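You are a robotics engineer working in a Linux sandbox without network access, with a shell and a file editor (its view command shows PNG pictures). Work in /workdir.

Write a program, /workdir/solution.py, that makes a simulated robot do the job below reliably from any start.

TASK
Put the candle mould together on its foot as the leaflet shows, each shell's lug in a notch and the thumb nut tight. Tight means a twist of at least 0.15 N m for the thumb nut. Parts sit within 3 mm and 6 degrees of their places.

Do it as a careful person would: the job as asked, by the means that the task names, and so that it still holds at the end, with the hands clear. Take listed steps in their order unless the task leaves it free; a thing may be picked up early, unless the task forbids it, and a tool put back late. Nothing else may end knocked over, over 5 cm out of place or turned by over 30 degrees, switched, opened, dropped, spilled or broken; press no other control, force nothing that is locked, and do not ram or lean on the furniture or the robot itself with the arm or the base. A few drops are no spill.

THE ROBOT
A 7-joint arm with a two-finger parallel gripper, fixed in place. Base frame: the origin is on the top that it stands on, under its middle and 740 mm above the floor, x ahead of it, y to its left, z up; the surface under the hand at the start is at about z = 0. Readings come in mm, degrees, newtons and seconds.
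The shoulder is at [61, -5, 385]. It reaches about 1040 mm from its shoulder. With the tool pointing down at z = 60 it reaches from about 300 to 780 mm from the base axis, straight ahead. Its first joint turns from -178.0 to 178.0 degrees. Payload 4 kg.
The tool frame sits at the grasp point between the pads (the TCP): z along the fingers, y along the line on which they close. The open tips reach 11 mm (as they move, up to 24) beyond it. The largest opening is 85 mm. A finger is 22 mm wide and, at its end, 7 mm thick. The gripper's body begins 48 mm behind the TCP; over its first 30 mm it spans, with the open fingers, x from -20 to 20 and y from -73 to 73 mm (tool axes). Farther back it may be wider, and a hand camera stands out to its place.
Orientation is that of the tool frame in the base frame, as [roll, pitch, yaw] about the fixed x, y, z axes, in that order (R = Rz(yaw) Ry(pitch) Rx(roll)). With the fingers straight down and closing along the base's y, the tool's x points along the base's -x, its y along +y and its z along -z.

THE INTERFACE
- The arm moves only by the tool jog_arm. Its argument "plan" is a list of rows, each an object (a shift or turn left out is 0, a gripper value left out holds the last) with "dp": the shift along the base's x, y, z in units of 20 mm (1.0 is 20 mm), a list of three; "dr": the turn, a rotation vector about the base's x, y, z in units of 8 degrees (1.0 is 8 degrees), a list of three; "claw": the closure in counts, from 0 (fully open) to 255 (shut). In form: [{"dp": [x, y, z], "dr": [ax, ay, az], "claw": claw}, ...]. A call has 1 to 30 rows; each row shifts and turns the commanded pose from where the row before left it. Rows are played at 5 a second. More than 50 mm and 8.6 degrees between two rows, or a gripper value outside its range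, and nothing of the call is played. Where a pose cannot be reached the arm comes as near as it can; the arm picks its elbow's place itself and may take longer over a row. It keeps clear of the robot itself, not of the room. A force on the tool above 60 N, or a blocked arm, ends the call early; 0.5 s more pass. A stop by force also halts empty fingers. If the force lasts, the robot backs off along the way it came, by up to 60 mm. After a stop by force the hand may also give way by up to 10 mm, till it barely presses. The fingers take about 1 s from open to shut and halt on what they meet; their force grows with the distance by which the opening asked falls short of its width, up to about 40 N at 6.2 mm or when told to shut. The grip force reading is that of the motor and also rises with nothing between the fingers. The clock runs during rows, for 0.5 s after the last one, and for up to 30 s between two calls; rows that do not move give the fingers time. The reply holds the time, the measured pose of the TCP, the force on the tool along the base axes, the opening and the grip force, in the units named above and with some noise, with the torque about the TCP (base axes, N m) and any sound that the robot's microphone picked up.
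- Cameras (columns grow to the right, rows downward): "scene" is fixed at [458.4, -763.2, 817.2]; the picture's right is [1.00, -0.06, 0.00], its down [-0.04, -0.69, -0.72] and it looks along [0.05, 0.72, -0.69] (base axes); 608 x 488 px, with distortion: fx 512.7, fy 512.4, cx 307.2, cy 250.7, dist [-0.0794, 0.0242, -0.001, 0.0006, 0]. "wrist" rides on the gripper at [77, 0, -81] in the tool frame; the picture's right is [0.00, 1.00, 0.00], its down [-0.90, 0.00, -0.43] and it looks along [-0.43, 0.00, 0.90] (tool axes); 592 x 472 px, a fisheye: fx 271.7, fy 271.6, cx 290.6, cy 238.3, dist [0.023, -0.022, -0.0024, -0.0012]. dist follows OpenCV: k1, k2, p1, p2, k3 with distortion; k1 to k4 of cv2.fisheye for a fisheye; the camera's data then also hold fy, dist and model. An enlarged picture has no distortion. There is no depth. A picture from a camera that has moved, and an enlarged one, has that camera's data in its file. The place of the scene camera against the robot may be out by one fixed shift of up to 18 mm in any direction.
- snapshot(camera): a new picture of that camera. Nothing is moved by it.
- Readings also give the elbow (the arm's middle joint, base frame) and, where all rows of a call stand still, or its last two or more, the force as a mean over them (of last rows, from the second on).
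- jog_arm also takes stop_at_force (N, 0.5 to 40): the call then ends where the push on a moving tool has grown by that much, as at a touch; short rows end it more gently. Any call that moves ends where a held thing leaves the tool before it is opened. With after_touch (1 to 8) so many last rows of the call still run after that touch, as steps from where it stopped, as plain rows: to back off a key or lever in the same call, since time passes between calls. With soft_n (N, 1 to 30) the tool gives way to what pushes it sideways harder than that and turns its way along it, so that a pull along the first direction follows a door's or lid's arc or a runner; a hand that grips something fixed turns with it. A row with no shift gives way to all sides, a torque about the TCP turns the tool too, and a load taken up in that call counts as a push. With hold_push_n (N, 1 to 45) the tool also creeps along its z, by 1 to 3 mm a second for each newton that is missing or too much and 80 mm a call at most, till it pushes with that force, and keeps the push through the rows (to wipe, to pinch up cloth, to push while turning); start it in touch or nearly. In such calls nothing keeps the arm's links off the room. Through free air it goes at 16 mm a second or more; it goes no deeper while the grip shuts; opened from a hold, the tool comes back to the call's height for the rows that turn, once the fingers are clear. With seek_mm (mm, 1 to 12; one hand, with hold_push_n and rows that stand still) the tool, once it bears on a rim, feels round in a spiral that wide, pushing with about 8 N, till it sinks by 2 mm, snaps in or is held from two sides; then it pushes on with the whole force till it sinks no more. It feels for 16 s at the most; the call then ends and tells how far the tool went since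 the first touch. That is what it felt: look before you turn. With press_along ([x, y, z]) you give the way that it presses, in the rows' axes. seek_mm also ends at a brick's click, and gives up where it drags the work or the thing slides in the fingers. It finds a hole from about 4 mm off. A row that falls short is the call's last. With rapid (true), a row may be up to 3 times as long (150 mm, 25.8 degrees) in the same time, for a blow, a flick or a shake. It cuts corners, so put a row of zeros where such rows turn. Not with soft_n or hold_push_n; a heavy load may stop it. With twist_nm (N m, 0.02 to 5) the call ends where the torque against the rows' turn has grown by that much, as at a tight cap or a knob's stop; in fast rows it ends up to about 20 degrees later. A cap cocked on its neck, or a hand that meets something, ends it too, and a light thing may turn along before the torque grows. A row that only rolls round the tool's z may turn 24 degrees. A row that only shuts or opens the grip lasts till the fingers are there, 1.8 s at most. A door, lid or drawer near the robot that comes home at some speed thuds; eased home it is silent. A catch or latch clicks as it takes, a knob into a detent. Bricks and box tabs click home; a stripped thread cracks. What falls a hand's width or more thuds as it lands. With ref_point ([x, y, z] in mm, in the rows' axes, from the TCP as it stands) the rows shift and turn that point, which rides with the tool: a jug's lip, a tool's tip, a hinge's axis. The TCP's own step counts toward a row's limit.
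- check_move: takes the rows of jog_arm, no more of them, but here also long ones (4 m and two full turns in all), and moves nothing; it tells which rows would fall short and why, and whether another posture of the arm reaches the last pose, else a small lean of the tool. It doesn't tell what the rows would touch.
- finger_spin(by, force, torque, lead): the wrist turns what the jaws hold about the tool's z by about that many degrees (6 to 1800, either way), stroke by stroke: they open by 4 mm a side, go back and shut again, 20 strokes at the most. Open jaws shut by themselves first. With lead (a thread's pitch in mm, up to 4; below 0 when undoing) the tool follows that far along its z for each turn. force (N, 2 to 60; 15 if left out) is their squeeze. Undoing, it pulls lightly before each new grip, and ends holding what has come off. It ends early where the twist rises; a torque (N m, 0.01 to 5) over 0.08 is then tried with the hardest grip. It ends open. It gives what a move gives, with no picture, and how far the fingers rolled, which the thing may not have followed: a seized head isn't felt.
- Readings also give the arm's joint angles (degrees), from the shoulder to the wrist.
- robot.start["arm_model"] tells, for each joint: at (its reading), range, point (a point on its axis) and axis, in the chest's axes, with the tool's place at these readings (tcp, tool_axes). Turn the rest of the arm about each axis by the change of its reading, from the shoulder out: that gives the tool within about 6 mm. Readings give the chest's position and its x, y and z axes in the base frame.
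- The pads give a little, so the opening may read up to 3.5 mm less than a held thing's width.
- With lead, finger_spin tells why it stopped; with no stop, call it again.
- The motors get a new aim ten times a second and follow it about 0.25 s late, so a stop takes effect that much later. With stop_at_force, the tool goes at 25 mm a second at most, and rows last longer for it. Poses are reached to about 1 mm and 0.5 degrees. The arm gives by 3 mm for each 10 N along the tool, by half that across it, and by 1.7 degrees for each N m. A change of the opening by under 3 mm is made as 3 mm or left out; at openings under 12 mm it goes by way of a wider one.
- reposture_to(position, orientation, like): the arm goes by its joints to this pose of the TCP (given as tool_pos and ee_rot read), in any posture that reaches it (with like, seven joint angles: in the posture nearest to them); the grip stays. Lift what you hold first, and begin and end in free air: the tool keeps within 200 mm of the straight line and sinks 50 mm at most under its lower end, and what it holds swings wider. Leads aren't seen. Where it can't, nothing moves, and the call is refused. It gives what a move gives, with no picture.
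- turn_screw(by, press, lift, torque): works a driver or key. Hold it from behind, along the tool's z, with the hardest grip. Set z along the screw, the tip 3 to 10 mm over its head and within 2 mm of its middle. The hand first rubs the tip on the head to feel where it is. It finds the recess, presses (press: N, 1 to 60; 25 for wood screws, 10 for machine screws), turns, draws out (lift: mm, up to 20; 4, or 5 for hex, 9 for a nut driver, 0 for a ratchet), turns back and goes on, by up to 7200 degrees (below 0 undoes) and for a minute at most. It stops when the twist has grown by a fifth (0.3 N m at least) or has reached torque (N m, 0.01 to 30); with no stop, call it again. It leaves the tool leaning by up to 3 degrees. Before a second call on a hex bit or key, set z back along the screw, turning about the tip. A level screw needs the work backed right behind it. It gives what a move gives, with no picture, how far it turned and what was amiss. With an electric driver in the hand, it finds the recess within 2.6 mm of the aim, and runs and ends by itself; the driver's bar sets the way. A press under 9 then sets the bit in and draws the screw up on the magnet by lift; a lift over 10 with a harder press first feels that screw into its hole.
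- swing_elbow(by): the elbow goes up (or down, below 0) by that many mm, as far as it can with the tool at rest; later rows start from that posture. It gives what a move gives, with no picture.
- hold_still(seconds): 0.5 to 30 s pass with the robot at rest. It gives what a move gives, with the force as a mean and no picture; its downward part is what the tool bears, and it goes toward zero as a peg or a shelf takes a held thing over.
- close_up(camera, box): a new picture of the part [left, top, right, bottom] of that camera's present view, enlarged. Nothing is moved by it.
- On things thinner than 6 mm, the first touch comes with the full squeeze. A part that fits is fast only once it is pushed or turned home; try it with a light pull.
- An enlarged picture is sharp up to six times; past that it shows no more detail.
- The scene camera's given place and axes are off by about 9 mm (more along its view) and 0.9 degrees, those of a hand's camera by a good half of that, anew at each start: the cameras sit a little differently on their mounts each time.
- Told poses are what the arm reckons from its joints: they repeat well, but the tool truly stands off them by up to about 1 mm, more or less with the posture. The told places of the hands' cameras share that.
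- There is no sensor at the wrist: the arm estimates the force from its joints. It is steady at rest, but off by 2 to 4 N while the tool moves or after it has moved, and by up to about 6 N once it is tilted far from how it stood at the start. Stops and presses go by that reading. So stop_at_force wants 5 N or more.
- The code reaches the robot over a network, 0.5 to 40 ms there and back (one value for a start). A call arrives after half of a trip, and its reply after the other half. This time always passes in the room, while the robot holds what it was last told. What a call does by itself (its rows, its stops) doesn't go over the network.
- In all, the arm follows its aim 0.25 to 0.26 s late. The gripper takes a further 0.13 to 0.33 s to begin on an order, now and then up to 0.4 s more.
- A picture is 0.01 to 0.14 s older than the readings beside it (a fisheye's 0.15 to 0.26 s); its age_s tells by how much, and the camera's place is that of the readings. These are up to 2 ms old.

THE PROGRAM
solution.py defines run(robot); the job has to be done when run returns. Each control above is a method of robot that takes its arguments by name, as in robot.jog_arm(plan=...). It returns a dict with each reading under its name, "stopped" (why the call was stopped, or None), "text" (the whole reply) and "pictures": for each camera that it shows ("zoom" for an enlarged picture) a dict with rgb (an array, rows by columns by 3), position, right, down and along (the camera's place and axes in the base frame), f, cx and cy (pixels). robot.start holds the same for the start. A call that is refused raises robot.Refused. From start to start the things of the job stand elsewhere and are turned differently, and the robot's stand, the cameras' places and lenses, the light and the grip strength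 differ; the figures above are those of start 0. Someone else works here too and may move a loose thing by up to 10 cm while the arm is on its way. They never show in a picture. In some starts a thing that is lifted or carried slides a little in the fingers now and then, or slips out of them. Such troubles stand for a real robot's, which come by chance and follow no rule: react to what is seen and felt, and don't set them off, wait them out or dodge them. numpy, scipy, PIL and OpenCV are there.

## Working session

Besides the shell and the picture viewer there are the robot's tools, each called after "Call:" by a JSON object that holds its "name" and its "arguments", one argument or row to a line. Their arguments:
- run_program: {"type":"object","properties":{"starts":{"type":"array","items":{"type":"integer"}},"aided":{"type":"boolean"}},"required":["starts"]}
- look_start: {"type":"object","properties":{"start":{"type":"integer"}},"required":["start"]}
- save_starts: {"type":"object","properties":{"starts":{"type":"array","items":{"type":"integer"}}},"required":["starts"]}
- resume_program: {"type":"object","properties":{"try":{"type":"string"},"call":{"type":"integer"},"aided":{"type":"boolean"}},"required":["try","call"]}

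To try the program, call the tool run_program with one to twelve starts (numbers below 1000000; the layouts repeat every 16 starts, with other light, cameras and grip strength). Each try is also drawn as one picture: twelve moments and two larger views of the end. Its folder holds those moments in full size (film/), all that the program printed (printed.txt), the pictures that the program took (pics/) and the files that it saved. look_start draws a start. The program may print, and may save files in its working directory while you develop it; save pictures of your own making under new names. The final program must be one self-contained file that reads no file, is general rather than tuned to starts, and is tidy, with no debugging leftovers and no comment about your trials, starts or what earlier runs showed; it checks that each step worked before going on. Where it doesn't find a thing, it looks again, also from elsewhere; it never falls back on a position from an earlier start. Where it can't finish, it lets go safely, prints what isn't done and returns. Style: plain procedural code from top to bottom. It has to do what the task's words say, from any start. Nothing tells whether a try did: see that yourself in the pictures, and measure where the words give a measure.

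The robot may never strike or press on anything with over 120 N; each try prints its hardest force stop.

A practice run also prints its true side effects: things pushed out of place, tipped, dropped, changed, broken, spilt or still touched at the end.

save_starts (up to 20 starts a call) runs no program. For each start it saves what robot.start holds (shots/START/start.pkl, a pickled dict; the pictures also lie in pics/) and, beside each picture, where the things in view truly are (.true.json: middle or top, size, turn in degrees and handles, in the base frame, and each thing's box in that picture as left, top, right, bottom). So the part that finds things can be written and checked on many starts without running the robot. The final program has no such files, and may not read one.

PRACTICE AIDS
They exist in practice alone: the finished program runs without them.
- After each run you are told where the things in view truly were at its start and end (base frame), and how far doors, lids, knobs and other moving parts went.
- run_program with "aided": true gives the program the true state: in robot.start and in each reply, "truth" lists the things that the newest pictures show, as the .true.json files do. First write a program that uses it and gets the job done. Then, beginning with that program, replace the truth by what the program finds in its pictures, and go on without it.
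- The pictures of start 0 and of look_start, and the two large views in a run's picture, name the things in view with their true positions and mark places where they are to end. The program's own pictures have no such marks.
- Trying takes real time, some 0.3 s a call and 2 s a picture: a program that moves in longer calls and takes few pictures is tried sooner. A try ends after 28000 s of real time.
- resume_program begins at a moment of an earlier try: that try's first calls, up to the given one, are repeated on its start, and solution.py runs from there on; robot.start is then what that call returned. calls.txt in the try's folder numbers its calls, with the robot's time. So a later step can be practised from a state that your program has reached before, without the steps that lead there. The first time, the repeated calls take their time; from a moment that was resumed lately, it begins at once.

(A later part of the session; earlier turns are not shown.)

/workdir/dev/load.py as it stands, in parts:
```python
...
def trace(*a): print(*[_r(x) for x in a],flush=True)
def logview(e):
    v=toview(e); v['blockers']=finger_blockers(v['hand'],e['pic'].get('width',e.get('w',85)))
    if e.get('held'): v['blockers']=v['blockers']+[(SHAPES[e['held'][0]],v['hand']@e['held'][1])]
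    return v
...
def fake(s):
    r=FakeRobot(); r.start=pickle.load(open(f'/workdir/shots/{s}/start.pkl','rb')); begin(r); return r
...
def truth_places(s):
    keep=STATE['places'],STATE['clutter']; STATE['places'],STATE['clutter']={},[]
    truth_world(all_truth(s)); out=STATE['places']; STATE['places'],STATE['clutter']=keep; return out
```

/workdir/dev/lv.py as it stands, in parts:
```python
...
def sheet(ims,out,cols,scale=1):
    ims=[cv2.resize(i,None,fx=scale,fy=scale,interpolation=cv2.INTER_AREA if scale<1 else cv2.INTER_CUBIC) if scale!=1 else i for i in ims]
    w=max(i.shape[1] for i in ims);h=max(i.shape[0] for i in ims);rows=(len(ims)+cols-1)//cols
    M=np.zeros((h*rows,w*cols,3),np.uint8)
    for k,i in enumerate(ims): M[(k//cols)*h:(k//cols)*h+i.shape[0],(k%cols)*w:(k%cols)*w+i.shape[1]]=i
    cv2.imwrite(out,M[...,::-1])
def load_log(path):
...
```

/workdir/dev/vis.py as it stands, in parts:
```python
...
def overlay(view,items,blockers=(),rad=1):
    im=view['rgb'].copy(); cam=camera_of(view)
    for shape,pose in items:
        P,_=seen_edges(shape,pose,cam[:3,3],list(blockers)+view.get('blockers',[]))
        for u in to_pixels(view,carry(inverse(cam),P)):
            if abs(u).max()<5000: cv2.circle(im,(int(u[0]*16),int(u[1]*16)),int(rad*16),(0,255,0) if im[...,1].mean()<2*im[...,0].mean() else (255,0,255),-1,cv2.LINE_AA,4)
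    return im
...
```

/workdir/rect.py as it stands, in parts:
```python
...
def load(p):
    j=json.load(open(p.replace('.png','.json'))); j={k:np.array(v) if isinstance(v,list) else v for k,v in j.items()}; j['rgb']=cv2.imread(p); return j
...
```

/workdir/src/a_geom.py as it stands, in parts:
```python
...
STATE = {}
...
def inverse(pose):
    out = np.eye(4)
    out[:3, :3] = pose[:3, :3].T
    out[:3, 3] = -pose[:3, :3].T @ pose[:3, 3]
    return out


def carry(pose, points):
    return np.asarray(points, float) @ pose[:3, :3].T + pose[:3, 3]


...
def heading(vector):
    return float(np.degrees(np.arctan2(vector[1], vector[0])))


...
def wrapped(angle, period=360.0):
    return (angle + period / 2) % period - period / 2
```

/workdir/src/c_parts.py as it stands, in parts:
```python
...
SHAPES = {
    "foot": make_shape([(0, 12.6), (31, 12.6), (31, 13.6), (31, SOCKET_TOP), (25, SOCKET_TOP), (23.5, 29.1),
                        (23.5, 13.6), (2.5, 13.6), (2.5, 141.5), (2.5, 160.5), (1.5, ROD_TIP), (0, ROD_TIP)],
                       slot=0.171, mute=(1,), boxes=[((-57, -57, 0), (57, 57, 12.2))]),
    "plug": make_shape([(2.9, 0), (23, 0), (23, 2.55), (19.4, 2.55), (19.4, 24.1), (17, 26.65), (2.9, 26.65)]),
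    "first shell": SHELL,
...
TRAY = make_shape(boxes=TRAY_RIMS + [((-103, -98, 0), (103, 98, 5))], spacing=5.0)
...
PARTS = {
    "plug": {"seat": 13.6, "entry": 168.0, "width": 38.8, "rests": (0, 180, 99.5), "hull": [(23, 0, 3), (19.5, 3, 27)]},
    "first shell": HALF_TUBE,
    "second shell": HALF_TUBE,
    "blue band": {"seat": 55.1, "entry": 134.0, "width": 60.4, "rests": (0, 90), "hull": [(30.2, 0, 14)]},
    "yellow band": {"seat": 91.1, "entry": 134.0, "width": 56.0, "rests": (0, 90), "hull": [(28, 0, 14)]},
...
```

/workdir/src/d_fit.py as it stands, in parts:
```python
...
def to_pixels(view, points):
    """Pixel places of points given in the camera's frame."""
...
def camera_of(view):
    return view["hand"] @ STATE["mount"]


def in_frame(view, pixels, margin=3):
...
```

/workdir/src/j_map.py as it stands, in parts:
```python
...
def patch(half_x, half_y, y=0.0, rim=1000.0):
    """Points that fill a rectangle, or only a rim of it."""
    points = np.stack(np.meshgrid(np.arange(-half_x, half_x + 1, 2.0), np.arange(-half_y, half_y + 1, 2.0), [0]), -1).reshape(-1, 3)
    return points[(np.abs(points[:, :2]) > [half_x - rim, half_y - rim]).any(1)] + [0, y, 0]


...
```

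Call:
{"name": "run_program", "arguments": {
  "starts": [8,9,10,11,12,13,14,15,16,17,19,20]
}}

```text
start 8: the program ran to its end; ended at 156 s after 95 calls; force stops 0; side effects: none; picture: runs/012_start8/film.png
truly, at the start (base frame, mm): mould foot middle [548.0, 199.0, 81.0], turned 97.0 degrees; seal plug middle [684.0, 283.0, 19.0], turned -31.0 degrees; mould shell middle [626.0, 330.0, 60.0], turned 12.0 degrees; mould shell middle [797.0, 224.0, 55.0], turned -57.0 degrees; wide blue band middle [329.0, -131.0, 12.0], turned -135.0 degrees; narrow yellow band middle [400.0, -60.0, 12.0], turned -135.0 degrees; pouring collar middle [259.0, -201.0, 11.0], turned 180.0 degrees; wick bar middle [329.0, 11.0, 10.0], turned -135.0 degrees; thumb nut middle [737.0, 328.0, 13.0], turned -39.0 degrees; candle mould leaflet middle [683.0, -61.0, 133.0], turned -131.0 degrees; shell tray middle [725.0, 336.0, 7.0], turned -135.0 degrees
truly, at the end (base frame, mm): mould foot middle [548.0, 199.0, 81.0], turned 97.0 degrees; seal plug middle [684.0, 283.0, 19.0], turned -31.0 degrees; mould shell middle [626.0, 330.0, 60.0], turned 12.0 degrees; mould shell middle [797.0, 224.0, 55.0], turned -57.0 degrees; wide blue band middle [329.0, -131.0, 12.0], turned -135.0 degrees; narrow yellow band middle [400.0, -60.0, 12.0], turned -135.0 degrees; pouring collar middle [259.0, -201.0, 11.0], turned 180.0 degrees; wick bar middle [329.0, 11.0, 10.0], turned -135.0 degrees; thumb nut middle [737.0, 328.0, 13.0], turned -39.0 degrees; shell tray middle [725.0, 336.0, 7.0], turned -135.0 degrees; pink daisy t-shirt middle [925.0, 507.0, 32.0], its own corners (two of the hem, then the upper outer ends) [[873.0, 448.0, 1.0], [918.0, 505.0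, 1.0], [1030.0, 473.0, 1.0], [832.0, 523.0, 1.0]], the middle of its top edge [1000.0, 551.0, 5.0], 21% lying open; candle mould leaflet middle [683.0, -61.0, 133.0], turned -131.0 degrees

start 9: the program ran to its end; ended at 171 s after 104 calls; force stops 0; side effects: none; picture: runs/012_start9/film.png
truly, at the start (base frame, mm): mould foot middle [366.0, -87.0, 81.0], turned -117.0 degrees; seal plug middle [635.0, 65.0, 14.0], turned -177.0 degrees; mould shell middle [506.0, 185.0, 60.0], turned -112.0 degrees; mould shell middle [320.0, 114.0, 55.0], turned 57.0 degrees; wide blue band middle [259.0, -223.0, 7.0], turned 33.0 degrees; narrow yellow band middle [134.0, -351.0, 12.0], turned 126.0 degrees; pouring collar middle [46.0, -272.0, 16.0], turned -135.0 degrees; wick bar middle [36.0, -393.0, 5.0], turned -88.0 degrees; thumb nut middle [635.0, 201.0, 8.0], turned -61.0 degrees; candle mould leaflet middle [508.0, -237.0, 133.0], turned -141.0 degrees; mould parts tray middle [117.0, -272.0, 5.0], turned -135.0 degrees
truly, at the end (base frame, mm): mould foot middle [366.0, -87.0, 81.0], turned -117.0 degrees; seal plug middle [635.0, 65.0, 14.0], turned -177.0 degrees; mould shell middle [506.0, 185.0, 60.0], turned -112.0 degrees; mould shell middle [320.0, 114.0, 55.0], turned 57.0 degrees; wide blue band middle [259.0, -223.0, 7.0], turned 33.0 degrees; narrow yellow band middle [134.0, -351.0, 12.0], turned 126.0 degrees; pouring collar middle [46.0, -272.0, 16.0], turned -135.0 degrees; thumb nut middle [635.0, 201.0, 8.0], turned -61.0 degrees; pink daisy t-shirt middle [713.0, 295.0, 32.0], its own corners (two of the hem, then the upper outer ends) [[661.0, 236.0, 1.0], [705.0, 293.0, 1.0], [818.0, 260.0, 1.0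], [620.0, 311.0, 1.0]], the middle of its top edge [788.0, 339.0, 5.0], 21% lying open; shell tray middle [513.0, 124.0, 7.0], turned -135.0 degrees; candle mould leaflet middle [508.0, -237.0, 133.0], turned -141.0 degrees

start 10: the program ran to its end; ended at 160 s after 104 calls; force stops 0; side effects: none; picture: runs/012_start10/film.png
truly, at the start (base frame, mm): mould foot middle [324.0, -77.0, 81.0], turned -167.0 degrees; seal plug middle [580.0, 132.0, 19.0], turned -69.0 degrees; mould shell middle [554.0, -17.0, 55.0], turned -40.0 degrees; mould shell middle [502.0, 28.0, 55.0], turned -20.0 degrees; wide blue band middle [21.0, -388.0, 7.0], turned 143.0 degrees; narrow yellow band middle [187.0, -272.0, 12.0], turned -135.0 degrees; pouring collar middle [105.0, -449.0, 11.0], turned 20.0 degrees; wick bar middle [-25.0, -337.0, 5.0], turned 46.0 degrees; thumb nut middle [512.0, 182.0, 13.0], turned -2.0 degrees; candle mould leaflet middle [442.0, -304.0, 133.0], turned -126.0 degrees; mould parts tray middle [117.0, -272.0, 5.0], turned -135.0 degrees
truly, at the end (base frame, mm): mould foot middle [324.0, -77.0, 81.0], turned -167.0 degrees; seal plug middle [580.0, 132.0, 19.0], turned -69.0 degrees; mould shell middle [554.0, -17.0, 55.0], turned -40.0 degrees; mould shell middle [502.0, 28.0, 55.0], turned -20.0 degrees; wide blue band middle [21.0, -388.0, 7.0], turned 143.0 degrees; narrow yellow band middle [187.0, -272.0, 12.0], turned -135.0 degrees; pouring collar middle [105.0, -449.0, 11.0], turned 20.0 degrees; wick bar middle [-25.0, -337.0, 5.0], turned 46.0 degrees; thumb nut middle [512.0, 182.0, 13.0], turned -2.0 degrees; shell tray middle [556.0, 149.0, 7.0], turned -136.0 degrees; pink daisy t-shirt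 middle [713.0, 295.0, 32.0], its own corners (two of the hem, then the upper outer ends) [[661.0, 236.0, 1.0], [705.0, 293.0, 1.0], [818.0, 260.0, 1.0], [620.0, 311.0, 1.0]], the middle of its top edge [788.0, 339.0, 5.0], 21% lying open

start 11: the program ran to its end; ended at 168 s after 96 calls; force stops 0; side effects: none; picture: runs/012_start11/film.png
truly, at the start (base frame, mm): mould foot middle [312.0, -44.0, 81.0], turned -31.0 degrees; seal plug middle [385.0, 133.0, 14.0], turned -168.0 degrees; mould shell middle [534.0, 318.0, 60.0], turned 7.0 degrees; mould shell middle [714.0, 86.0, 13.0], turned 118.0 degrees; wide blue band middle [117.0, -272.0, 12.0], turned -135.0 degrees; narrow yellow band middle [187.0, -202.0, 12.0], turned -135.0 degrees; pouring collar middle [10.0, -307.0, 11.0], turned -24.0 degrees; wick bar middle [117.0, -131.0, 10.0], turned -135.0 degrees; thumb nut middle [495.0, 184.0, 13.0], turned 152.0 degrees; candle mould leaflet middle [499.0, -215.0, 133.0], turned -133.0 degrees
truly, at the end (base frame, mm): mould foot middle [312.0, -44.0, 81.0], turned -31.0 degrees; seal plug middle [385.0, 133.0, 14.0], turned -168.0 degrees; mould shell middle [534.0, 318.0, 60.0], turned 7.0 degrees; mould shell middle [714.0, 86.0, 13.0], turned 118.0 degrees; wide blue band middle [117.0, -272.0, 12.0], turned -135.0 degrees; narrow yellow band middle [187.0, -202.0, 12.0], turned -135.0 degrees; pouring collar middle [10.0, -307.0, 11.0], turned -24.0 degrees; wick bar middle [117.0, -131.0, 10.0], turned -135.0 degrees; thumb nut middle [495.0, 184.0, 13.0], turned 152.0 degrees; shell tray middle [538.0, 226.0, 7.0], turned -133.0 degrees; pink daisy t-shirt middle [713.0, 366.0, 32.0], its own corners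 (two of the hem, then the upper outer ends) [[661.0, 307.0, 1.0], [705.0, 364.0, 1.0], [818.0, 331.0, 1.0], [620.0, 381.0, 1.0]], the middle of its top edge [788.0, 409.0, 5.0], 21% lying open; candle mould leaflet middle [499.0, -215.0, 133.0], turned -133.0 degrees

start 12: the program ran to its end; ended at 155 s after 97 calls; force stops 0; side effects: none; picture: runs/012_start12/film.png
truly, at the start (base frame, mm): mould foot middle [388.0, -42.0, 81.0], turned 48.0 degrees; seal plug middle [621.0, 69.0, 14.0], turned -71.0 degrees; mould shell middle [394.0, 115.0, 55.0], turned 17.0 degrees; mould shell middle [558.0, -14.0, 55.0], turned 79.0 degrees; wide blue band middle [255.0, -322.0, 7.0], turned -100.0 degrees; narrow yellow band middle [223.0, -237.0, 12.0], turned -135.0 degrees; pouring collar middle [19.0, -315.0, 11.0], turned 45.0 degrees; wick bar middle [152.0, -166.0, 10.0], turned -135.0 degrees; thumb nut middle [449.0, 75.0, 8.0], turned -32.0 degrees; candle mould leaflet middle [556.0, -235.0, 133.0], turned -135.0 degrees; shell tray middle [532.0, 215.0, 7.0], turned -128.0 degrees
truly, at the end (base frame, mm): mould foot middle [388.0, -42.0, 81.0], turned 48.0 degrees; seal plug middle [621.0, 69.0, 14.0], turned -71.0 degrees; mould shell middle [394.0, 115.0, 55.0], turned 17.0 degrees; mould shell middle [558.0, -14.0, 55.0], turned 79.0 degrees; wide blue band middle [255.0, -322.0, 7.0], turned -100.0 degrees; narrow yellow band middle [223.0, -237.0, 12.0], turned -135.0 degrees; pouring collar middle [19.0, -315.0, 11.0], turned 45.0 degrees; wick bar middle [152.0, -166.0, 10.0], turned -135.0 degrees; thumb nut middle [449.0, 75.0, 8.0], turned -32.0 degrees; candle mould leaflet middle [556.0, -235.0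, 133.0], turned -135.0 degrees; shell tray middle [532.0, 215.0, 7.0], turned -128.0 degrees; pink daisy t-shirt middle [749.0, 331.0, 32.0], its own corners (two of the hem, then the upper outer ends) [[696.0, 271.0, 1.0], [741.0, 328.0, 1.0], [853.0, 296.0, 1.0], [656.0, 346.0, 1.0]], the middle of its top edge [824.0, 374.0, 5.0], 21% lying open

start 13: the program ran to its end; ended at 170 s after 102 calls; force stops 0; side effects: none; picture: runs/012_start13/film.png
truly, at the start (base frame, mm): mould foot middle [365.0, -89.0, 81.0], turned 162.0 degrees; seal plug middle [519.0, 192.0, 19.0], turned -146.0 degrees; mould shell middle [497.0, -42.0, 55.0], turned 93.0 degrees; mould shell middle [613.0, 65.0, 55.0], turned 136.0 degrees; wide blue band middle [54.0, -416.0, 7.0], turned 39.0 degrees; narrow yellow band middle [296.0, -257.0, 7.0], turned -38.0 degrees; pouring collar middle [117.0, -343.0, 16.0], turned -63.0 degrees; wick bar middle [117.0, -202.0, 10.0], turned -135.0 degrees; thumb nut middle [428.0, 10.0, 8.0], turned 172.0 degrees; shell tray middle [515.0, 135.0, 7.0], turned -125.0 degrees; candle mould leaflet middle [509.0, -271.0, 133.0], turned -134.0 degrees; pink daisy t-shirt middle [713.0, 295.0, 32.0], its own corners (two of the hem, then the upper outer ends) [[661.0, 236.0, 1.0], [705.0, 293.0, 1.0], [818.0, 260.0, 1.0], [620.0, 311.0, 1.0]], the middle of its top edge [788.0, 339.0, 5.0], 21% lying open
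truly, at the end (base frame, mm): mould foot middle [365.0, -89.0, 81.0], turned 162.0 degrees; seal plug middle [519.0, 192.0, 19.0], turned -146.0 degrees; mould shell middle [497.0, -42.0, 55.0], turned 93.0 degrees; mould shell middle [613.0, 65.0, 55.0], turned 136.0 degrees; wide blue band middle [54.0, -416.0, 7.0], turned 39.0 degrees; narrow yellow band middle [296.0, -257.0, 7.0], turned -38.0 degrees; pouring collar middle [117.0, -343.0, 16.0], turned -63.0 degrees; wick bar middle [117.0, -202.0, 10.0], turned -135.0 degrees; thumb nut middle [428.0, 10.0, 8.0], turned 172.0 degrees; shell tray middle [515.0, 135.0, 7.0], turned -125.0 degrees; candle mould leaflet middle [509.0, -271.0, 133.0], turned -134.0 degrees; pink daisy t-shirt middle [713.0, 295.0, 32.0], its own corners (two of the hem, then the upper outer ends) [[661.0, 236.0, 1.0], [705.0, 293.0, 1.0], [818.0, 260.0, 1.0], [620.0, 311.0, 1.0]], the middle of its top edge [788.0, 339.0, 5.0], 21% lying open

start 14: the program ran to its end; ended at 165 s after 97 calls; force stops 0; side effects: none; picture: runs/012_start14/film.png
truly, at the start (base frame, mm): mould foot middle [334.0, -38.0, 81.0], turned 127.0 degrees; seal plug middle [482.0, 134.0, 19.0], turned 98.0 degrees; mould shell middle [709.0, 201.0, 55.0], turned 34.0 degrees; mould shell middle [358.0, 143.0, 55.0], turned 148.0 degrees; wide blue band middle [121.0, -321.0, 12.0], turned 135.0 degrees; narrow yellow band middle [336.0, -214.0, 7.0], turned -87.0 degrees; pouring collar middle [68.0, -254.0, 16.0], turned -129.0 degrees; wick bar middle [225.0, -349.0, 5.0], turned -168.0 degrees; thumb nut middle [588.0, 86.0, 13.0], turned 178.0 degrees; shell tray middle [549.0, 130.0, 7.0], turned -142.0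 degrees; pink daisy t-shirt middle [749.0, 331.0, 32.0], its own corners (two of the hem, then the upper outer ends) [[696.0, 271.0, 1.0], [741.0, 328.0, 1.0], [853.0, 296.0, 1.0], [656.0, 346.0, 1.0]], the middle of its top edge [824.0, 374.0, 5.0], 21% lying open
truly, at the end (base frame, mm): mould foot middle [334.0, -38.0, 81.0], turned 127.0 degrees; seal plug middle [482.0, 134.0, 19.0], turned 98.0 degrees; mould shell middle [709.0, 201.0, 55.0], turned 34.0 degrees; mould shell middle [358.0, 143.0, 55.0], turned 148.0 degrees; wide blue band middle [121.0, -321.0, 12.0], turned 135.0 degrees; narrow yellow band middle [336.0, -214.0, 7.0], turned -87.0 degrees; pouring collar middle [68.0, -254.0, 16.0], turned -129.0 degrees; wick bar middle [225.0, -349.0, 5.0], turned -168.0 degrees; thumb nut middle [588.0, 86.0, 13.0], turned 178.0 degrees; pink daisy t-shirt middle [749.0, 331.0, 32.0], its own corners (two of the hem, then the upper outer ends) [[696.0, 271.0, 1.0], [741.0, 328.0, 1.0], [853.0, 296.0, 1.0], [656.0, 346.0, 1.0]], the middle of its top edge [824.0, 374.0, 5.0], 21% lying open; shell tray middle [549.0, 130.0, 7.0], turned -142.0 degrees

start 15: the program ran to its end; ended at 183 s after 111 calls; force stops 0; side effects: none; picture: runs/012_start15/film.png
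truly, at the start (base frame, mm): mould foot middle [441.0, -114.0, 81.0], turned 34.0 degrees; seal plug middle [148.0, 174.0, 19.0], turned -21.0 degrees; mould shell middle [363.0, 110.0, 55.0], turned 58.0 degrees; mould shell middle [256.0, 165.0, 60.0], turned -88.0 degrees; wide blue band middle [697.0, -237.0, 12.0], turned -45.0 degrees; narrow yellow band middle [740.0, -164.0, 7.0], turned 139.0 degrees; pouring collar middle [735.0, -339.0, 11.0], turned -13.0 degrees; wick bar middle [555.0, -237.0, 10.0], turned -45.0 degrees; thumb nut middle [259.0, 310.0, 8.0], turned -118.0 degrees; candle mould leaflet middle [564.0, 187.0, 133.0], turned -38.0 degrees; shell tray middle [230.0, 159.0, 7.0], turned -45.0 degrees
truly, at the end (base frame, mm): mould foot middle [441.0, -114.0, 81.0], turned 34.0 degrees; seal plug middle [148.0, 174.0, 19.0], turned -21.0 degrees; mould shell middle [363.0, 110.0, 55.0], turned 58.0 degrees; mould shell middle [256.0, 165.0, 60.0], turned -88.0 degrees; wide blue band middle [697.0, -237.0, 12.0], turned -45.0 degrees; narrow yellow band middle [740.0, -164.0, 7.0], turned 139.0 degrees; pouring collar middle [735.0, -339.0, 11.0], turned -13.0 degrees; wick bar middle [555.0, -237.0, 10.0], turned -45.0 degrees; thumb nut middle [259.0, 310.0, 8.0], turned -118.0 degrees; shell tray middle [230.0, 159.0, 7.0], turned -45.0 degrees; pink daisy t-shirt middle [58.0, 360.0, 32.0], its own corners (two of the hem, then the upper outer ends) [[118.0, 307.0, 1.0], [60.0, 352.0, 1.0], [93.0, 464.0, 1.0], [43.0, 267.0, 1.0]], the middle of its top edge [15.0, 435.0, 5.0], 21% lying open; candle mould leaflet middle [564.0, 187.0, 133.0], turned -38.0 degrees

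start 16: the program ran to its end; ended at 175 s after 108 calls; force stops 0; side effects: none; picture: runs/012_start16/film.png
truly, at the start (base frame, mm): mould foot middle [378.0, 9.0, 81.0], turned 61.0 degrees; seal plug middle [368.0, 202.0, 14.0], turned -144.0 degrees; mould shell middle [229.0, 328.0, 55.0], turned 169.0 degrees; mould shell middle [169.0, 101.0, 60.0], turned -162.0 degrees; wide blue band middle [759.0, -311.0, 7.0], turned -65.0 degrees; narrow yellow band middle [626.0, -166.0, 12.0], turned -45.0 degrees; pouring collar middle [626.0, -307.0, 16.0], turned -45.0 degrees; wick bar middle [555.0, -237.0, 10.0], turned -45.0 degrees; thumb nut middle [324.0, 247.0, 8.0], turned 138.0 degrees; mould parts tray middle [626.0, -237.0, 5.0], turned -45.0 degrees
truly, at the end (base frame, mm): mould foot middle [378.0, 9.0, 81.0], turned 61.0 degrees; seal plug middle [368.0, 202.0, 14.0], turned -144.0 degrees; mould shell middle [229.0, 328.0, 55.0], turned 169.0 degrees; mould shell middle [169.0, 101.0, 60.0], turned -162.0 degrees; wide blue band middle [759.0, -311.0, 7.0], turned -65.0 degrees; narrow yellow band middle [626.0, -166.0, 12.0], turned -45.0 degrees; pouring collar middle [626.0, -307.0, 16.0], turned -45.0 degrees; wick bar middle [555.0, -237.0, 10.0], turned -45.0 degrees; thumb nut middle [324.0, 247.0, 8.0], turned 138.0 degrees; shell tray middle [225.0, 156.0, 7.0], turned -44.0 degrees; pink daisy t-shirt middle [58.0, 360.0, 32.0], its own corners (two of the hem, then the upper outer ends) [[118.0, 307.0, 1.0], [60.0, 352.0, 1.0], [93.0, 464.0, 1.0], [43.0, 267.0, 1.0]], the middle of its top edge [15.0, 435.0, 5.0], 21% lying open; candle mould leaflet middle [638.0, 137.0, 133.0], turned -46.0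 degrees

start 17: the program ran to its end; ended at 167 s after 95 calls; force stops 0; side effects: none; picture: runs/012_start17/film.png
truly, at the start (base frame, mm): mould foot middle [350.0, -71.0, 81.0], turned 124.0 degrees; seal plug middle [478.0, 171.0, 19.0], turned -79.0 degrees; mould shell middle [407.0, 105.0, 60.0], turned 28.0 degrees; mould shell middle [703.0, 175.0, 55.0], turned 35.0 degrees; wide blue band middle [152.0, -308.0, 12.0], turned -135.0 degrees; narrow yellow band middle [223.0, -237.0, 12.0], turned -135.0 degrees; pouring collar middle [81.0, -237.0, 16.0], turned -135.0 degrees; wick bar middle [69.0, -363.0, 5.0], turned -161.0 degrees; thumb nut middle [623.0, 61.0, 8.0], turned 178.0 degrees; mould parts tray middle [152.0, -237.0, 5.0], turned -135.0 degrees; candle mould leaflet middle [551.0, -224.0, 133.0], turned -134.0 degrees
truly, at the end (base frame, mm): mould foot middle [350.0, -71.0, 81.0], turned 124.0 degrees; seal plug middle [478.0, 171.0, 19.0], turned -79.0 degrees; mould shell middle [407.0, 105.0, 60.0], turned 28.0 degrees; mould shell middle [703.0, 175.0, 55.0], turned 35.0 degrees; wide blue band middle [152.0, -308.0, 12.0], turned -135.0 degrees; narrow yellow band middle [223.0, -237.0, 12.0], turned -135.0 degrees; pouring collar middle [81.0, -237.0, 16.0], turned -135.0 degrees; wick bar middle [69.0, -363.0, 5.0], turned -161.0 degrees; thumb nut middle [623.0, 61.0, 8.0], turned 178.0 degrees; shell tray middle [489.0, 134.0, 7.0], turned -129.0 degrees; pink daisy t-shirt middle [749.0, 331.0, 32.0], its own corners (two of the hem, then the upper outer ends) [[696.0, 271.0, 1.0], [741.0, 328.0, 1.0], [853.0, 296.0, 1.0], [656.0, 346.0, 1.0]], the middle of its top edge [824.0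, 374.0, 5.0], 21% lying open; candle mould leaflet middle [551.0, -224.0, 133.0], turned -134.0 degrees

start 19: the program ran to its end; ended at 153 s after 99 calls; force stops 0; side effects: none; picture: runs/012_start19/film.png
truly, at the start (base frame, mm): mould foot middle [322.0, 211.0, 81.0], turned 153.0 degrees; seal plug middle [230.0, 407.0, 19.0], turned 167.0 degrees; mould shell middle [143.0, 323.0, 55.0], turned -35.0 degrees; mould shell middle [403.0, 469.0, 55.0], turned 128.0 degrees; wide blue band middle [322.0, -159.0, 12.0], turned -92.0 degrees; narrow yellow band middle [326.0, -59.0, 12.0], turned -92.0 degrees; pouring collar middle [226.0, -247.0, 11.0], turned -164.0 degrees; wick bar middle [226.0, -55.0, 10.0], turned -92.0 degrees; thumb nut middle [345.0, 550.0, 9.0], turned -100.0 degrees; shell tray middle [289.0, 433.0, 7.0], turned -88.0 degrees; pink daisy t-shirt middle [296.0, 713.0, 32.0], its own corners (two of the hem, then the upper outer ends) [[301.0, 634.0, 1.0], [292.0, 706.0, 1.0], [394.0, 762.0, 1.0], [219.0, 658.0, 1.0]], the middle of its top edge [318.0, 797.0, 5.0], 21% lying open; candle mould leaflet middle [536.0, 136.0, 133.0], turned -90.0 degrees
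truly, at the end (base frame, mm): mould foot middle [322.0, 211.0, 81.0], turned 153.0 degrees; seal plug middle [230.0, 407.0, 19.0], turned 167.0 degrees; mould shell middle [143.0, 323.0, 55.0], turned -35.0 degrees; mould shell middle [403.0, 469.0, 55.0], turned 128.0 degrees; wide blue band middle [322.0, -159.0, 12.0], turned -92.0 degrees; narrow yellow band middle [326.0, -59.0, 12.0], turned -92.0 degrees; pouring collar middle [226.0, -247.0, 11.0], turned -164.0 degrees; wick bar middle [226.0, -55.0, 10.0], turned -92.0 degrees; thumb nut middle [345.0, 550.0, 9.0], turned -100.0 degrees; pink daisy t-shirt middle [296.0, 713.0, 32.0], its own corners (two of the hem, then the upper outer ends) [[301.0, 634.0, 1.0], [292.0, 706.0, 1.0], [394.0, 762.0, 1.0], [219.0, 658.0, 1.0]], the middle of its top edge [318.0, 797.0, 5.0], 21% lying open; shell tray middle [289.0, 433.0, 7.0], turned -88.0 degrees

start 20: the program ran to its end; ended at 204 s after 102 calls; force stops 0; side effects: none; picture: runs/012_start20/film.png
truly, at the start (base frame, mm): mould foot middle [413.0, 5.0, 81.0], turned -53.0 degrees; seal plug middle [521.0, 215.0, 19.0], turned 175.0 degrees; mould shell middle [623.0, 225.0, 60.0], turned -39.0 degrees; mould shell middle [580.0, 280.0, 60.0], turned 110.0 degrees; wide blue band middle [162.0, -258.0, 12.0], turned -147.0 degrees; narrow yellow band middle [159.0, -416.0, 7.0], turned 1.0 degrees; pouring collar middle [27.0, -311.0, 11.0], turned 178.0 degrees; wick bar middle [86.0, -357.0, 5.0], turned 44.0 degrees; thumb nut middle [646.0, 75.0, 8.0], turned -148.0 degrees; candle mould leaflet middle [474.0, -279.0, 133.0], turned -143.0 degrees; mould parts tray middle [176.0, -189.0, 5.0], turned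 -147.0 degrees
truly, at the end (base frame, mm): mould foot middle [413.0, 5.0, 81.0], turned -53.0 degrees; seal plug middle [521.0, 215.0, 19.0], turned 175.0 degrees; mould shell middle [623.0, 225.0, 60.0], turned -39.0 degrees; mould shell middle [580.0, 280.0, 60.0], turned 110.0 degrees; wide blue band middle [162.0, -258.0, 12.0], turned -147.0 degrees; narrow yellow band middle [159.0, -416.0, 7.0], turned 1.0 degrees; pouring collar middle [27.0, -311.0, 11.0], turned 178.0 degrees; wick bar middle [86.0, -357.0, 5.0], turned 44.0 degrees; thumb nut middle [646.0, 75.0, 8.0], turned -148.0 degrees; shell tray middle [564.0, 190.0, 7.0], turned -132.0 degrees; pink daisy t-shirt middle [749.0, 331.0, 32.0], its own corners (two of the hem, then the upper outer ends) [[696.0, 271.0, 1.0], [741.0, 328.0, 1.0], [853.0, 296.0, 1.0], [656.0, 346.0, 1.0]], the middle of its top edge [824.0, 374.0, 5.0], 21% lying open; candle mould leaflet middle [474.0, -279.0, 133.0], turned -143.0 degrees
```

```bash
cd /workdir; cat > dev/a1.py <<'E'
exec(open('/workdir/dev/load.py').read())
import glob,re
for d in sorted(glob.glob('/workdir/runs/%s_start*'%sys.argv[1]),key=lambda d:int(d.split('start')[1])):
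    s=int(d.split('start')[1]); fake(s%16); T=truth_places(s); S=pickle.load(open(d+'/state_found.pkl','rb')); P=S['places']; tr=open(d+'/trace.txt').read()
    out=[]
    for n in ['foot']+list(PARTS):
        if n not in P: out.append('MISSING '+n); continue
        c=[m for m in T if m==n or ('shell' in n and 'shell' in m)]
        e=min(((carry(P[n],SHAPES[n]['middle'])-carry(T[m],SHAPES[m]['middle']),wrapped(heading(P[n][:3,0])-heading(T[m][:3,0]),360 if 'shell' in n else 180)) for m in c),key=lambda e:np.linalg.norm(e[0]))
        sc=re.findall(r'inspect %s \[.*?\] \S+ \d+ (\S+)'%n,tr)
        out.append('%s %.0f,%.0f,%.0f%s <%s>'%(n.split()[0][:5],*e[0],' y%.0f'%e[1] if 'shell' in n or n in('foot','wick bar') else '',' '.join(sc)))
    print(s,' | '.join(out)); print('     trays',re.findall(r'tray \d (\S+)',tr),'pegs',' '.join(re.findall(r'peg (\S+)',tr)),re.findall(r'cpu(\d+)\] mem (\S+)',tr),'cal',re.findall(r'calibrated (\S+ \[.*?\])',tr))
E
python3 dev/a1.py 012; grep -h -E "refused|no route|STOPPED" runs/012*/trace.txt | cut -c1-200
```

```text
8 foot 1,0,0 y0 <> | plug 1,0,0 <0.78> | first 1,1,0 y-1 <0.46> | secon -0,-0,0 y0 <0.47> | blue 0,0,-0 <0.85> | yello 0,0,0 <0.81> | colla 0,0,0 <0.75> | wick 0,-0,-0 y-0 <0.83> | thumb 0,0,0 <0.62>
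     trays ['0.87', '0.64'] pegs 0.0 0.0 0.1 0.35 0.0 0.0 0.41 0.31 [('39', '300.02')] cal ['0.45 [0.45, 0.52]']
9 foot -0,-1,1 y0 <> | plug -0,-1,1 <0.82> | first 0,-1,-0 y0 <0.68> | secon -1,-2,0 y0 <0.59> | blue 0,-2,1 <0.67> | yello -0,-2,1 <0.72> | colla -0,-2,-0 <0.79> | wick 0,-2,-1 y0 <0.88> | thumb 0,-1,0 <0.8>
     trays ['0.7', '0.55'] pegs 0.0 0.44 0.0 0.0 0.13 0.0 0.6 0.58 [('40', '298.83')] cal ['0.55 [0.56, 0.47]']
10 foot -1,-0,0 y0 <> | plug -1,-0,0 <0.78> | first -7,-7,0 y-37 <0.38> | secon -1,-0,0 y-0 <0.66> | blue -1,-0,0 <0.76> | yello -1,-0,0 <0.81> | colla -1,0,-0 <0.81> | wick -1,1,-1 y0 <0.89> | thumb -1,0,-0 <0.23 0.81>
     trays ['0.73', '0.6'] pegs 0.0 0.0 0.0 0.28 0.0 0.0 0.37 0.26 [('39', '282.77')] cal ['0.52 [0.52, 0.44]']
11 foot 1,0,-0 y0 <> | plug 1,0,1 <0.89> | first 1,-3,-28 y69 <0.06 0.07 0.5> | secon 1,1,1 y1 <0.64> | blue 0,-1,-0 <0.75> | yello 2,-0,0 <0.76> | colla 1,-1,-0 <0.82> | wick 0,-0,0 y0 <0.79> | thumb 0,0,-1 <0.82>
     trays ['0.78', '0.76'] pegs 0.04 0.0 0.68 0.69 0.05 0.01 0.18 0.25 [('53', '300.18')] cal ['0.49 [0.49, 0.56]']
12 foot -1,0,1 y0 <> | plug -0,-0,1 <0.71> | first -1,-0,1 y0 <0.75> | secon -0,-0,1 y-0 <0.65> | blue -2,-1,0 <0.85> | yello -1,-0,0 <0.82> | colla -1,0,0 <0.78> | wick -1,-0,0 y0 <0.84> | thumb -1,-0,1 <0.79>
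     trays ['0.77', '0.73'] pegs 0.0 0.0 0.66 0.6 0.01 0.0 0.0 0.08 [('37', '290.17')] cal ['0.56 [0.56, 0.48]']
13 foot 0,0,1 y0 <> | plug 1,-0,-0 <0.84> | first 1,0,0 y-1 <0.63> | secon 1,-1,0 y-0 <0.69> | blue 1,1,-1 <0.72> | yello 1,0,-0 <0.73> | colla -1,1,-1 <0.56> | wick -0,2,-0 y0 <0.8> | thumb 1,0,1 <0.77>
     trays ['0.84', '0.74'] pegs 0.02 0.0 0.66 0.61 0.01 0.0 0.43 0.0 [('40', '291.5')] cal ['0.45 [0.45, 0.5]']
14 foot -0,-1,0 y0 <> | plug 0,-0,0 <0.76> | first 0,-0,1 y-1 <0.2 0.67> | secon 0,-0,0 y-0 <0.74> | blue -0,-2,0 <0.72> | yello 1,-1,0 <0.86> | colla 0,-1,-0 <0.72> | wick -0,-1,-0 y0 <0.87> | thumb 0,-0,1 <0.68>
     trays ['0.72', '0.78'] pegs 0.0 0.18 0.66 0.61 0.0 0.2 0.03 0.0 [('46', '300.02')] cal ['0.48 [0.48, 0.54]']
15 foot -1,0,0 y0 <> | plug -0,0,0 <0.79> | first -1,1,0 y0 <0.64> | secon -0,1,-0 y-1 <0.6> | blue -1,0,0 <0.72> | yello -1,0,1 <0.69> | colla -1,-0,-0 <0.76> | wick -1,-0,0 y-0 <0.8> | thumb -0,1,-0 <0.21 0.79>
     trays ['0.83', '0.48'] pegs 0.0 0.0 0.15 0.0 0.1 0.0 0.5 0.01 [('38', '289.96')] cal ['0.49 [0.49, 0.44]']
16 foot -1,0,1 y0 <> | plug -1,-1,1 <0.81> | first -1,-0,1 y-1 <0.62> | secon -1,-1,0 y0 <0.66> | blue -1,-0,0 <0.74> | yello -1,-0,0 <0.76> | colla -1,-1,-0 <0.73> | wick -1,0,0 y0 <0.8> | thumb -1,-0,1 <0.21 0.21 0.79>
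     trays [] pegs  [('40', '290.3')] cal ['0.46 [0.46, 0.43]']
17 foot -1,0,1 y-0 <> | plug 0,-0,-0 <0.68> | first -0,1,0 y0 <0.34 0.65> | secon -0,0,0 y0 <0.6> | blue -0,1,0 <0.78> | yello -0,1,-0 <0.76> | colla -0,1,-1 <0.76> | wick 0,1,-0 y-0 <0.78> | thumb 0,-1,-0 <0.79>
     trays ['0.7', '0.74'] pegs 0.04 0.02 0.64 0.63 0.0 0.2 0.16 0.25 [('51', '299.43')] cal ['0.48 [0.48, 0.55]']
19 foot 1,1,-0 y0 <> | plug 1,1,-1 <0.86> | first 1,0,-1 y0 <0.63> | secon 1,1,0 y-0 <0.62> | blue 0,0,-0 <0.87> | yello 0,-0,-0 <0.85> | colla 0,-0,-1 <0.8> | wick 0,0,-1 y-0 <0.89> | thumb 0,2,2 <0.39>
     trays ['0.78', '0.46'] pegs 0.0 0.0 0.12 0.25 0.0 0.01 0.48 0.21 [('38', '290.11')] cal ['0.48 [0.48, 0.54]']
20 foot 1,-1,0 y-0 <> | plug 0,-1,-0 <0.77> | first 1,-1,-0 y1 <0.26 0.57> | secon 1,-1,0 y-1 <0.23 0.52> | blue 0,-0,-0 <0.76> | yello 0,-0,-0 <0.54> | colla 1,-0,-0 <0.76> | wick 0,-0,-1 y0 <0.73> | thumb 1,-2,0 <0.7>
     trays ['0.74', '0.66'] pegs 0.0 0.01 0.19 0.0 0.05 0.02 0.6 0.61 [('56', '308.26')] cal ['0.41 [0.41, 0.45]']
```

```bash
cd /workdir; grep -E "tray|leaflet" runs/012_start16/trace.txt | cut -c1-250; cat > dev/a2.py <<'E'
exec(open('/workdir/dev/load.py').read())
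ims=[]
for s in (8,10,15,19,13,9):
    d='/workdir/runs/012_start%d'%s; fake(s%16); STATE.update(pickle.load(open(d+'/state_found.pkl','rb')))
    Ls=[e for e in load_log(d) if e['tag']=='tray']
    for k,e in enumerate(Ls):
        if k==1: ims.append(overlay(logview(e),[(TRAY,STATE['places']['tray %d'%k])],rad=.8))
sheet(ims,'pics/v.png',3)
E
python3 dev/a2.py
```

```text
[24 c19 cpu8] leaflet [[[632.0, 136.0], -48.0, 0.65], [[200.0, 112.0], 51.0, 0.3], [[584.0, -136.0], 75.0, 0.22]]
[71 c43 cpu23] leaflet [[[632.0, 136.0], -45.0, 0.67], [[204.0, 116.0], 51.0, 0.32], [[584.0, -140.0], 75.0, 0.21]]
[71 c43 cpu24] tray [[[624.0, -240.0], 45.0, 0.54], [[228.0, 152.0], 48.0, 0.54], [[404.0, 0.0], 48.0, 0.37]]
```

View /workdir/pics/v.png

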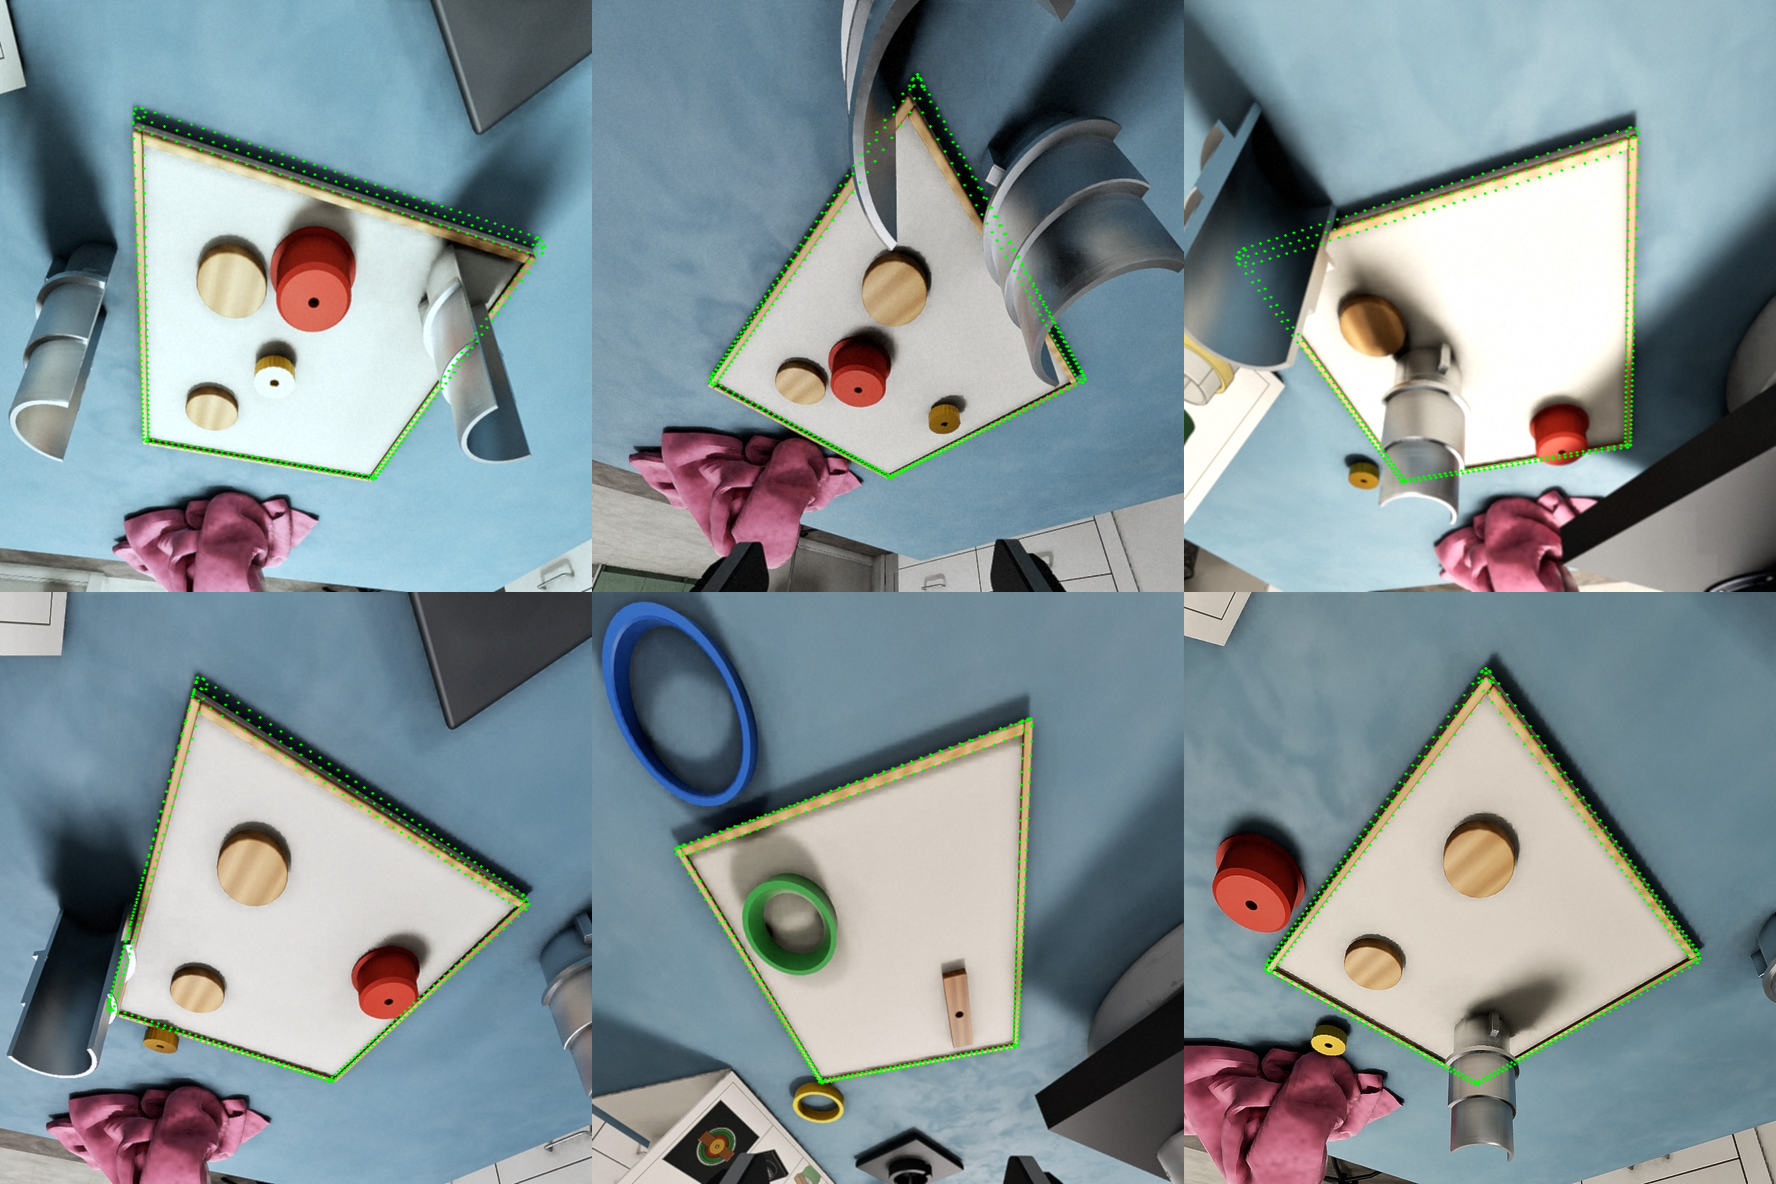

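```bash
cd /workdir; cat > dev/a3.py <<'E'
exec(open('/workdir/dev/load.py').read())
import glob
def samp(V,pts):
    o=[]
    for v in V:
        h=cv2.cvtColor(cv2.GaussianBlur(v['rgb'],(0,0),.7).astype('f4')/255,cv2.COLOR_RGB2HSV); l=carry(inverse(camera_of(v)),pts); u=to_pixels(v,l); ok=in_frame(v,u)&(np.linalg.norm(l,axis=1)<600)&(u[:,1]<280 if 'dist' in v and v.get('model')=='fisheye' else True)
        u=u[ok].round().astype(int); o.append(h[u[:,1],u[:,0]])
    return np.percentile(np.vstack(o),[25,50,75],axis=0).T.round(2).tolist()
for d in sorted(glob.glob('/workdir/runs/012_start*')):
    s=int(d.split('start')[1]); fake(s%16); STATE.update(pickle.load(open(d+'/state_found.pkl','rb'))); T=truth_places(s)
    L=load_log(d); V=[logview(e) for e in L if e['tag']=='survey']; Z=[logview(e) for e in L if e['tag']=='tray']
    t=T['tray 1']; P=STATE['places']
    pegs=[p for n,p in P.items() if 'peg' in n]
    print(s,'floor',samp(V,carry(t,patch(90,90)+[0,0,5])),'peg',samp(V+Z,carry(pegs[-1],patch(10,10)+[0,0,8])) if pegs else '')
E
python3 dev/a3.py
```

```text
10 floor [[41.25, 46.15, 51.43], [0.03, 0.03, 0.04], [0.78, 0.79, 0.85]] peg 
11 floor [[37.0, 38.57, 41.54], [0.06, 0.07, 0.09], [0.78, 0.82, 0.85]] peg [[35.62, 36.56, 37.4], [0.3, 0.39, 0.43], [0.75, 0.79, 0.82]]
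12 floor [[42.86, 46.15, 55.0], [0.04, 0.05, 0.06], [0.96, 0.98, 1.0]] peg [[37.01, 37.96, 38.46], [0.29, 0.37, 0.41], [0.89, 0.93, 0.97]]
13 floor [[26.67, 28.24, 30.0], [0.07, 0.07, 0.08], [0.92, 0.94, 0.96]] peg [[41.74, 43.64, 47.37], [0.15, 0.16, 0.17], [0.42, 0.48, 0.54]]
14 floor [[86.67, 165.0, 180.0], [0.01, 0.02, 0.02], [0.89, 0.93, 0.95]] peg [[37.39, 38.49, 39.32], [0.26, 0.31, 0.38], [0.83, 0.86, 0.89]]
15 floor [[34.74, 36.67, 39.13], [0.08, 0.09, 0.16], [0.71, 0.89, 0.93]] peg [[28.47, 29.03, 30.65], [0.53, 0.61, 0.69], [0.33, 0.43, 0.63]]
16 floor [[35.62, 38.82, 46.36], [0.1, 0.13, 0.2], [0.85, 0.98, 1.0]] peg 
17 floor [[30.0, 32.31, 42.35], [0.07, 0.1, 0.11], [0.94, 1.0, 1.0]] peg [[34.0, 35.22, 37.22], [0.32, 0.36, 0.4], [0.95, 0.99, 1.0]]
19 floor [[0.0, 0.0, 45.0], [0.0, 0.0, 0.01], [1.0, 1.0, 1.0]] peg [[35.51, 37.44, 39.26], [0.32, 0.36, 0.39], [0.85, 0.96, 0.99]]
20 floor [[44.0, 54.0, 60.0], [0.04, 0.05, 0.12], [0.75, 0.91, 0.94]] peg [[36.61, 37.5, 38.36], [0.26, 0.29, 0.35], [0.87, 0.89, 0.91]]
8 floor [[77.82, 176.0, 183.33], [0.07, 0.08, 0.2], [0.45, 0.83, 0.91]] peg [[45.6, 46.96, 49.76], [0.19, 0.23, 0.34], [0.8, 0.83, 0.87]]
9 floor [[36.52, 37.5, 40.43], [0.1, 0.11, 0.14], [0.74, 0.83, 0.89]] peg [[34.29, 34.74, 35.17], [0.32, 0.36, 0.4], [0.82, 0.86, 0.89]]
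```

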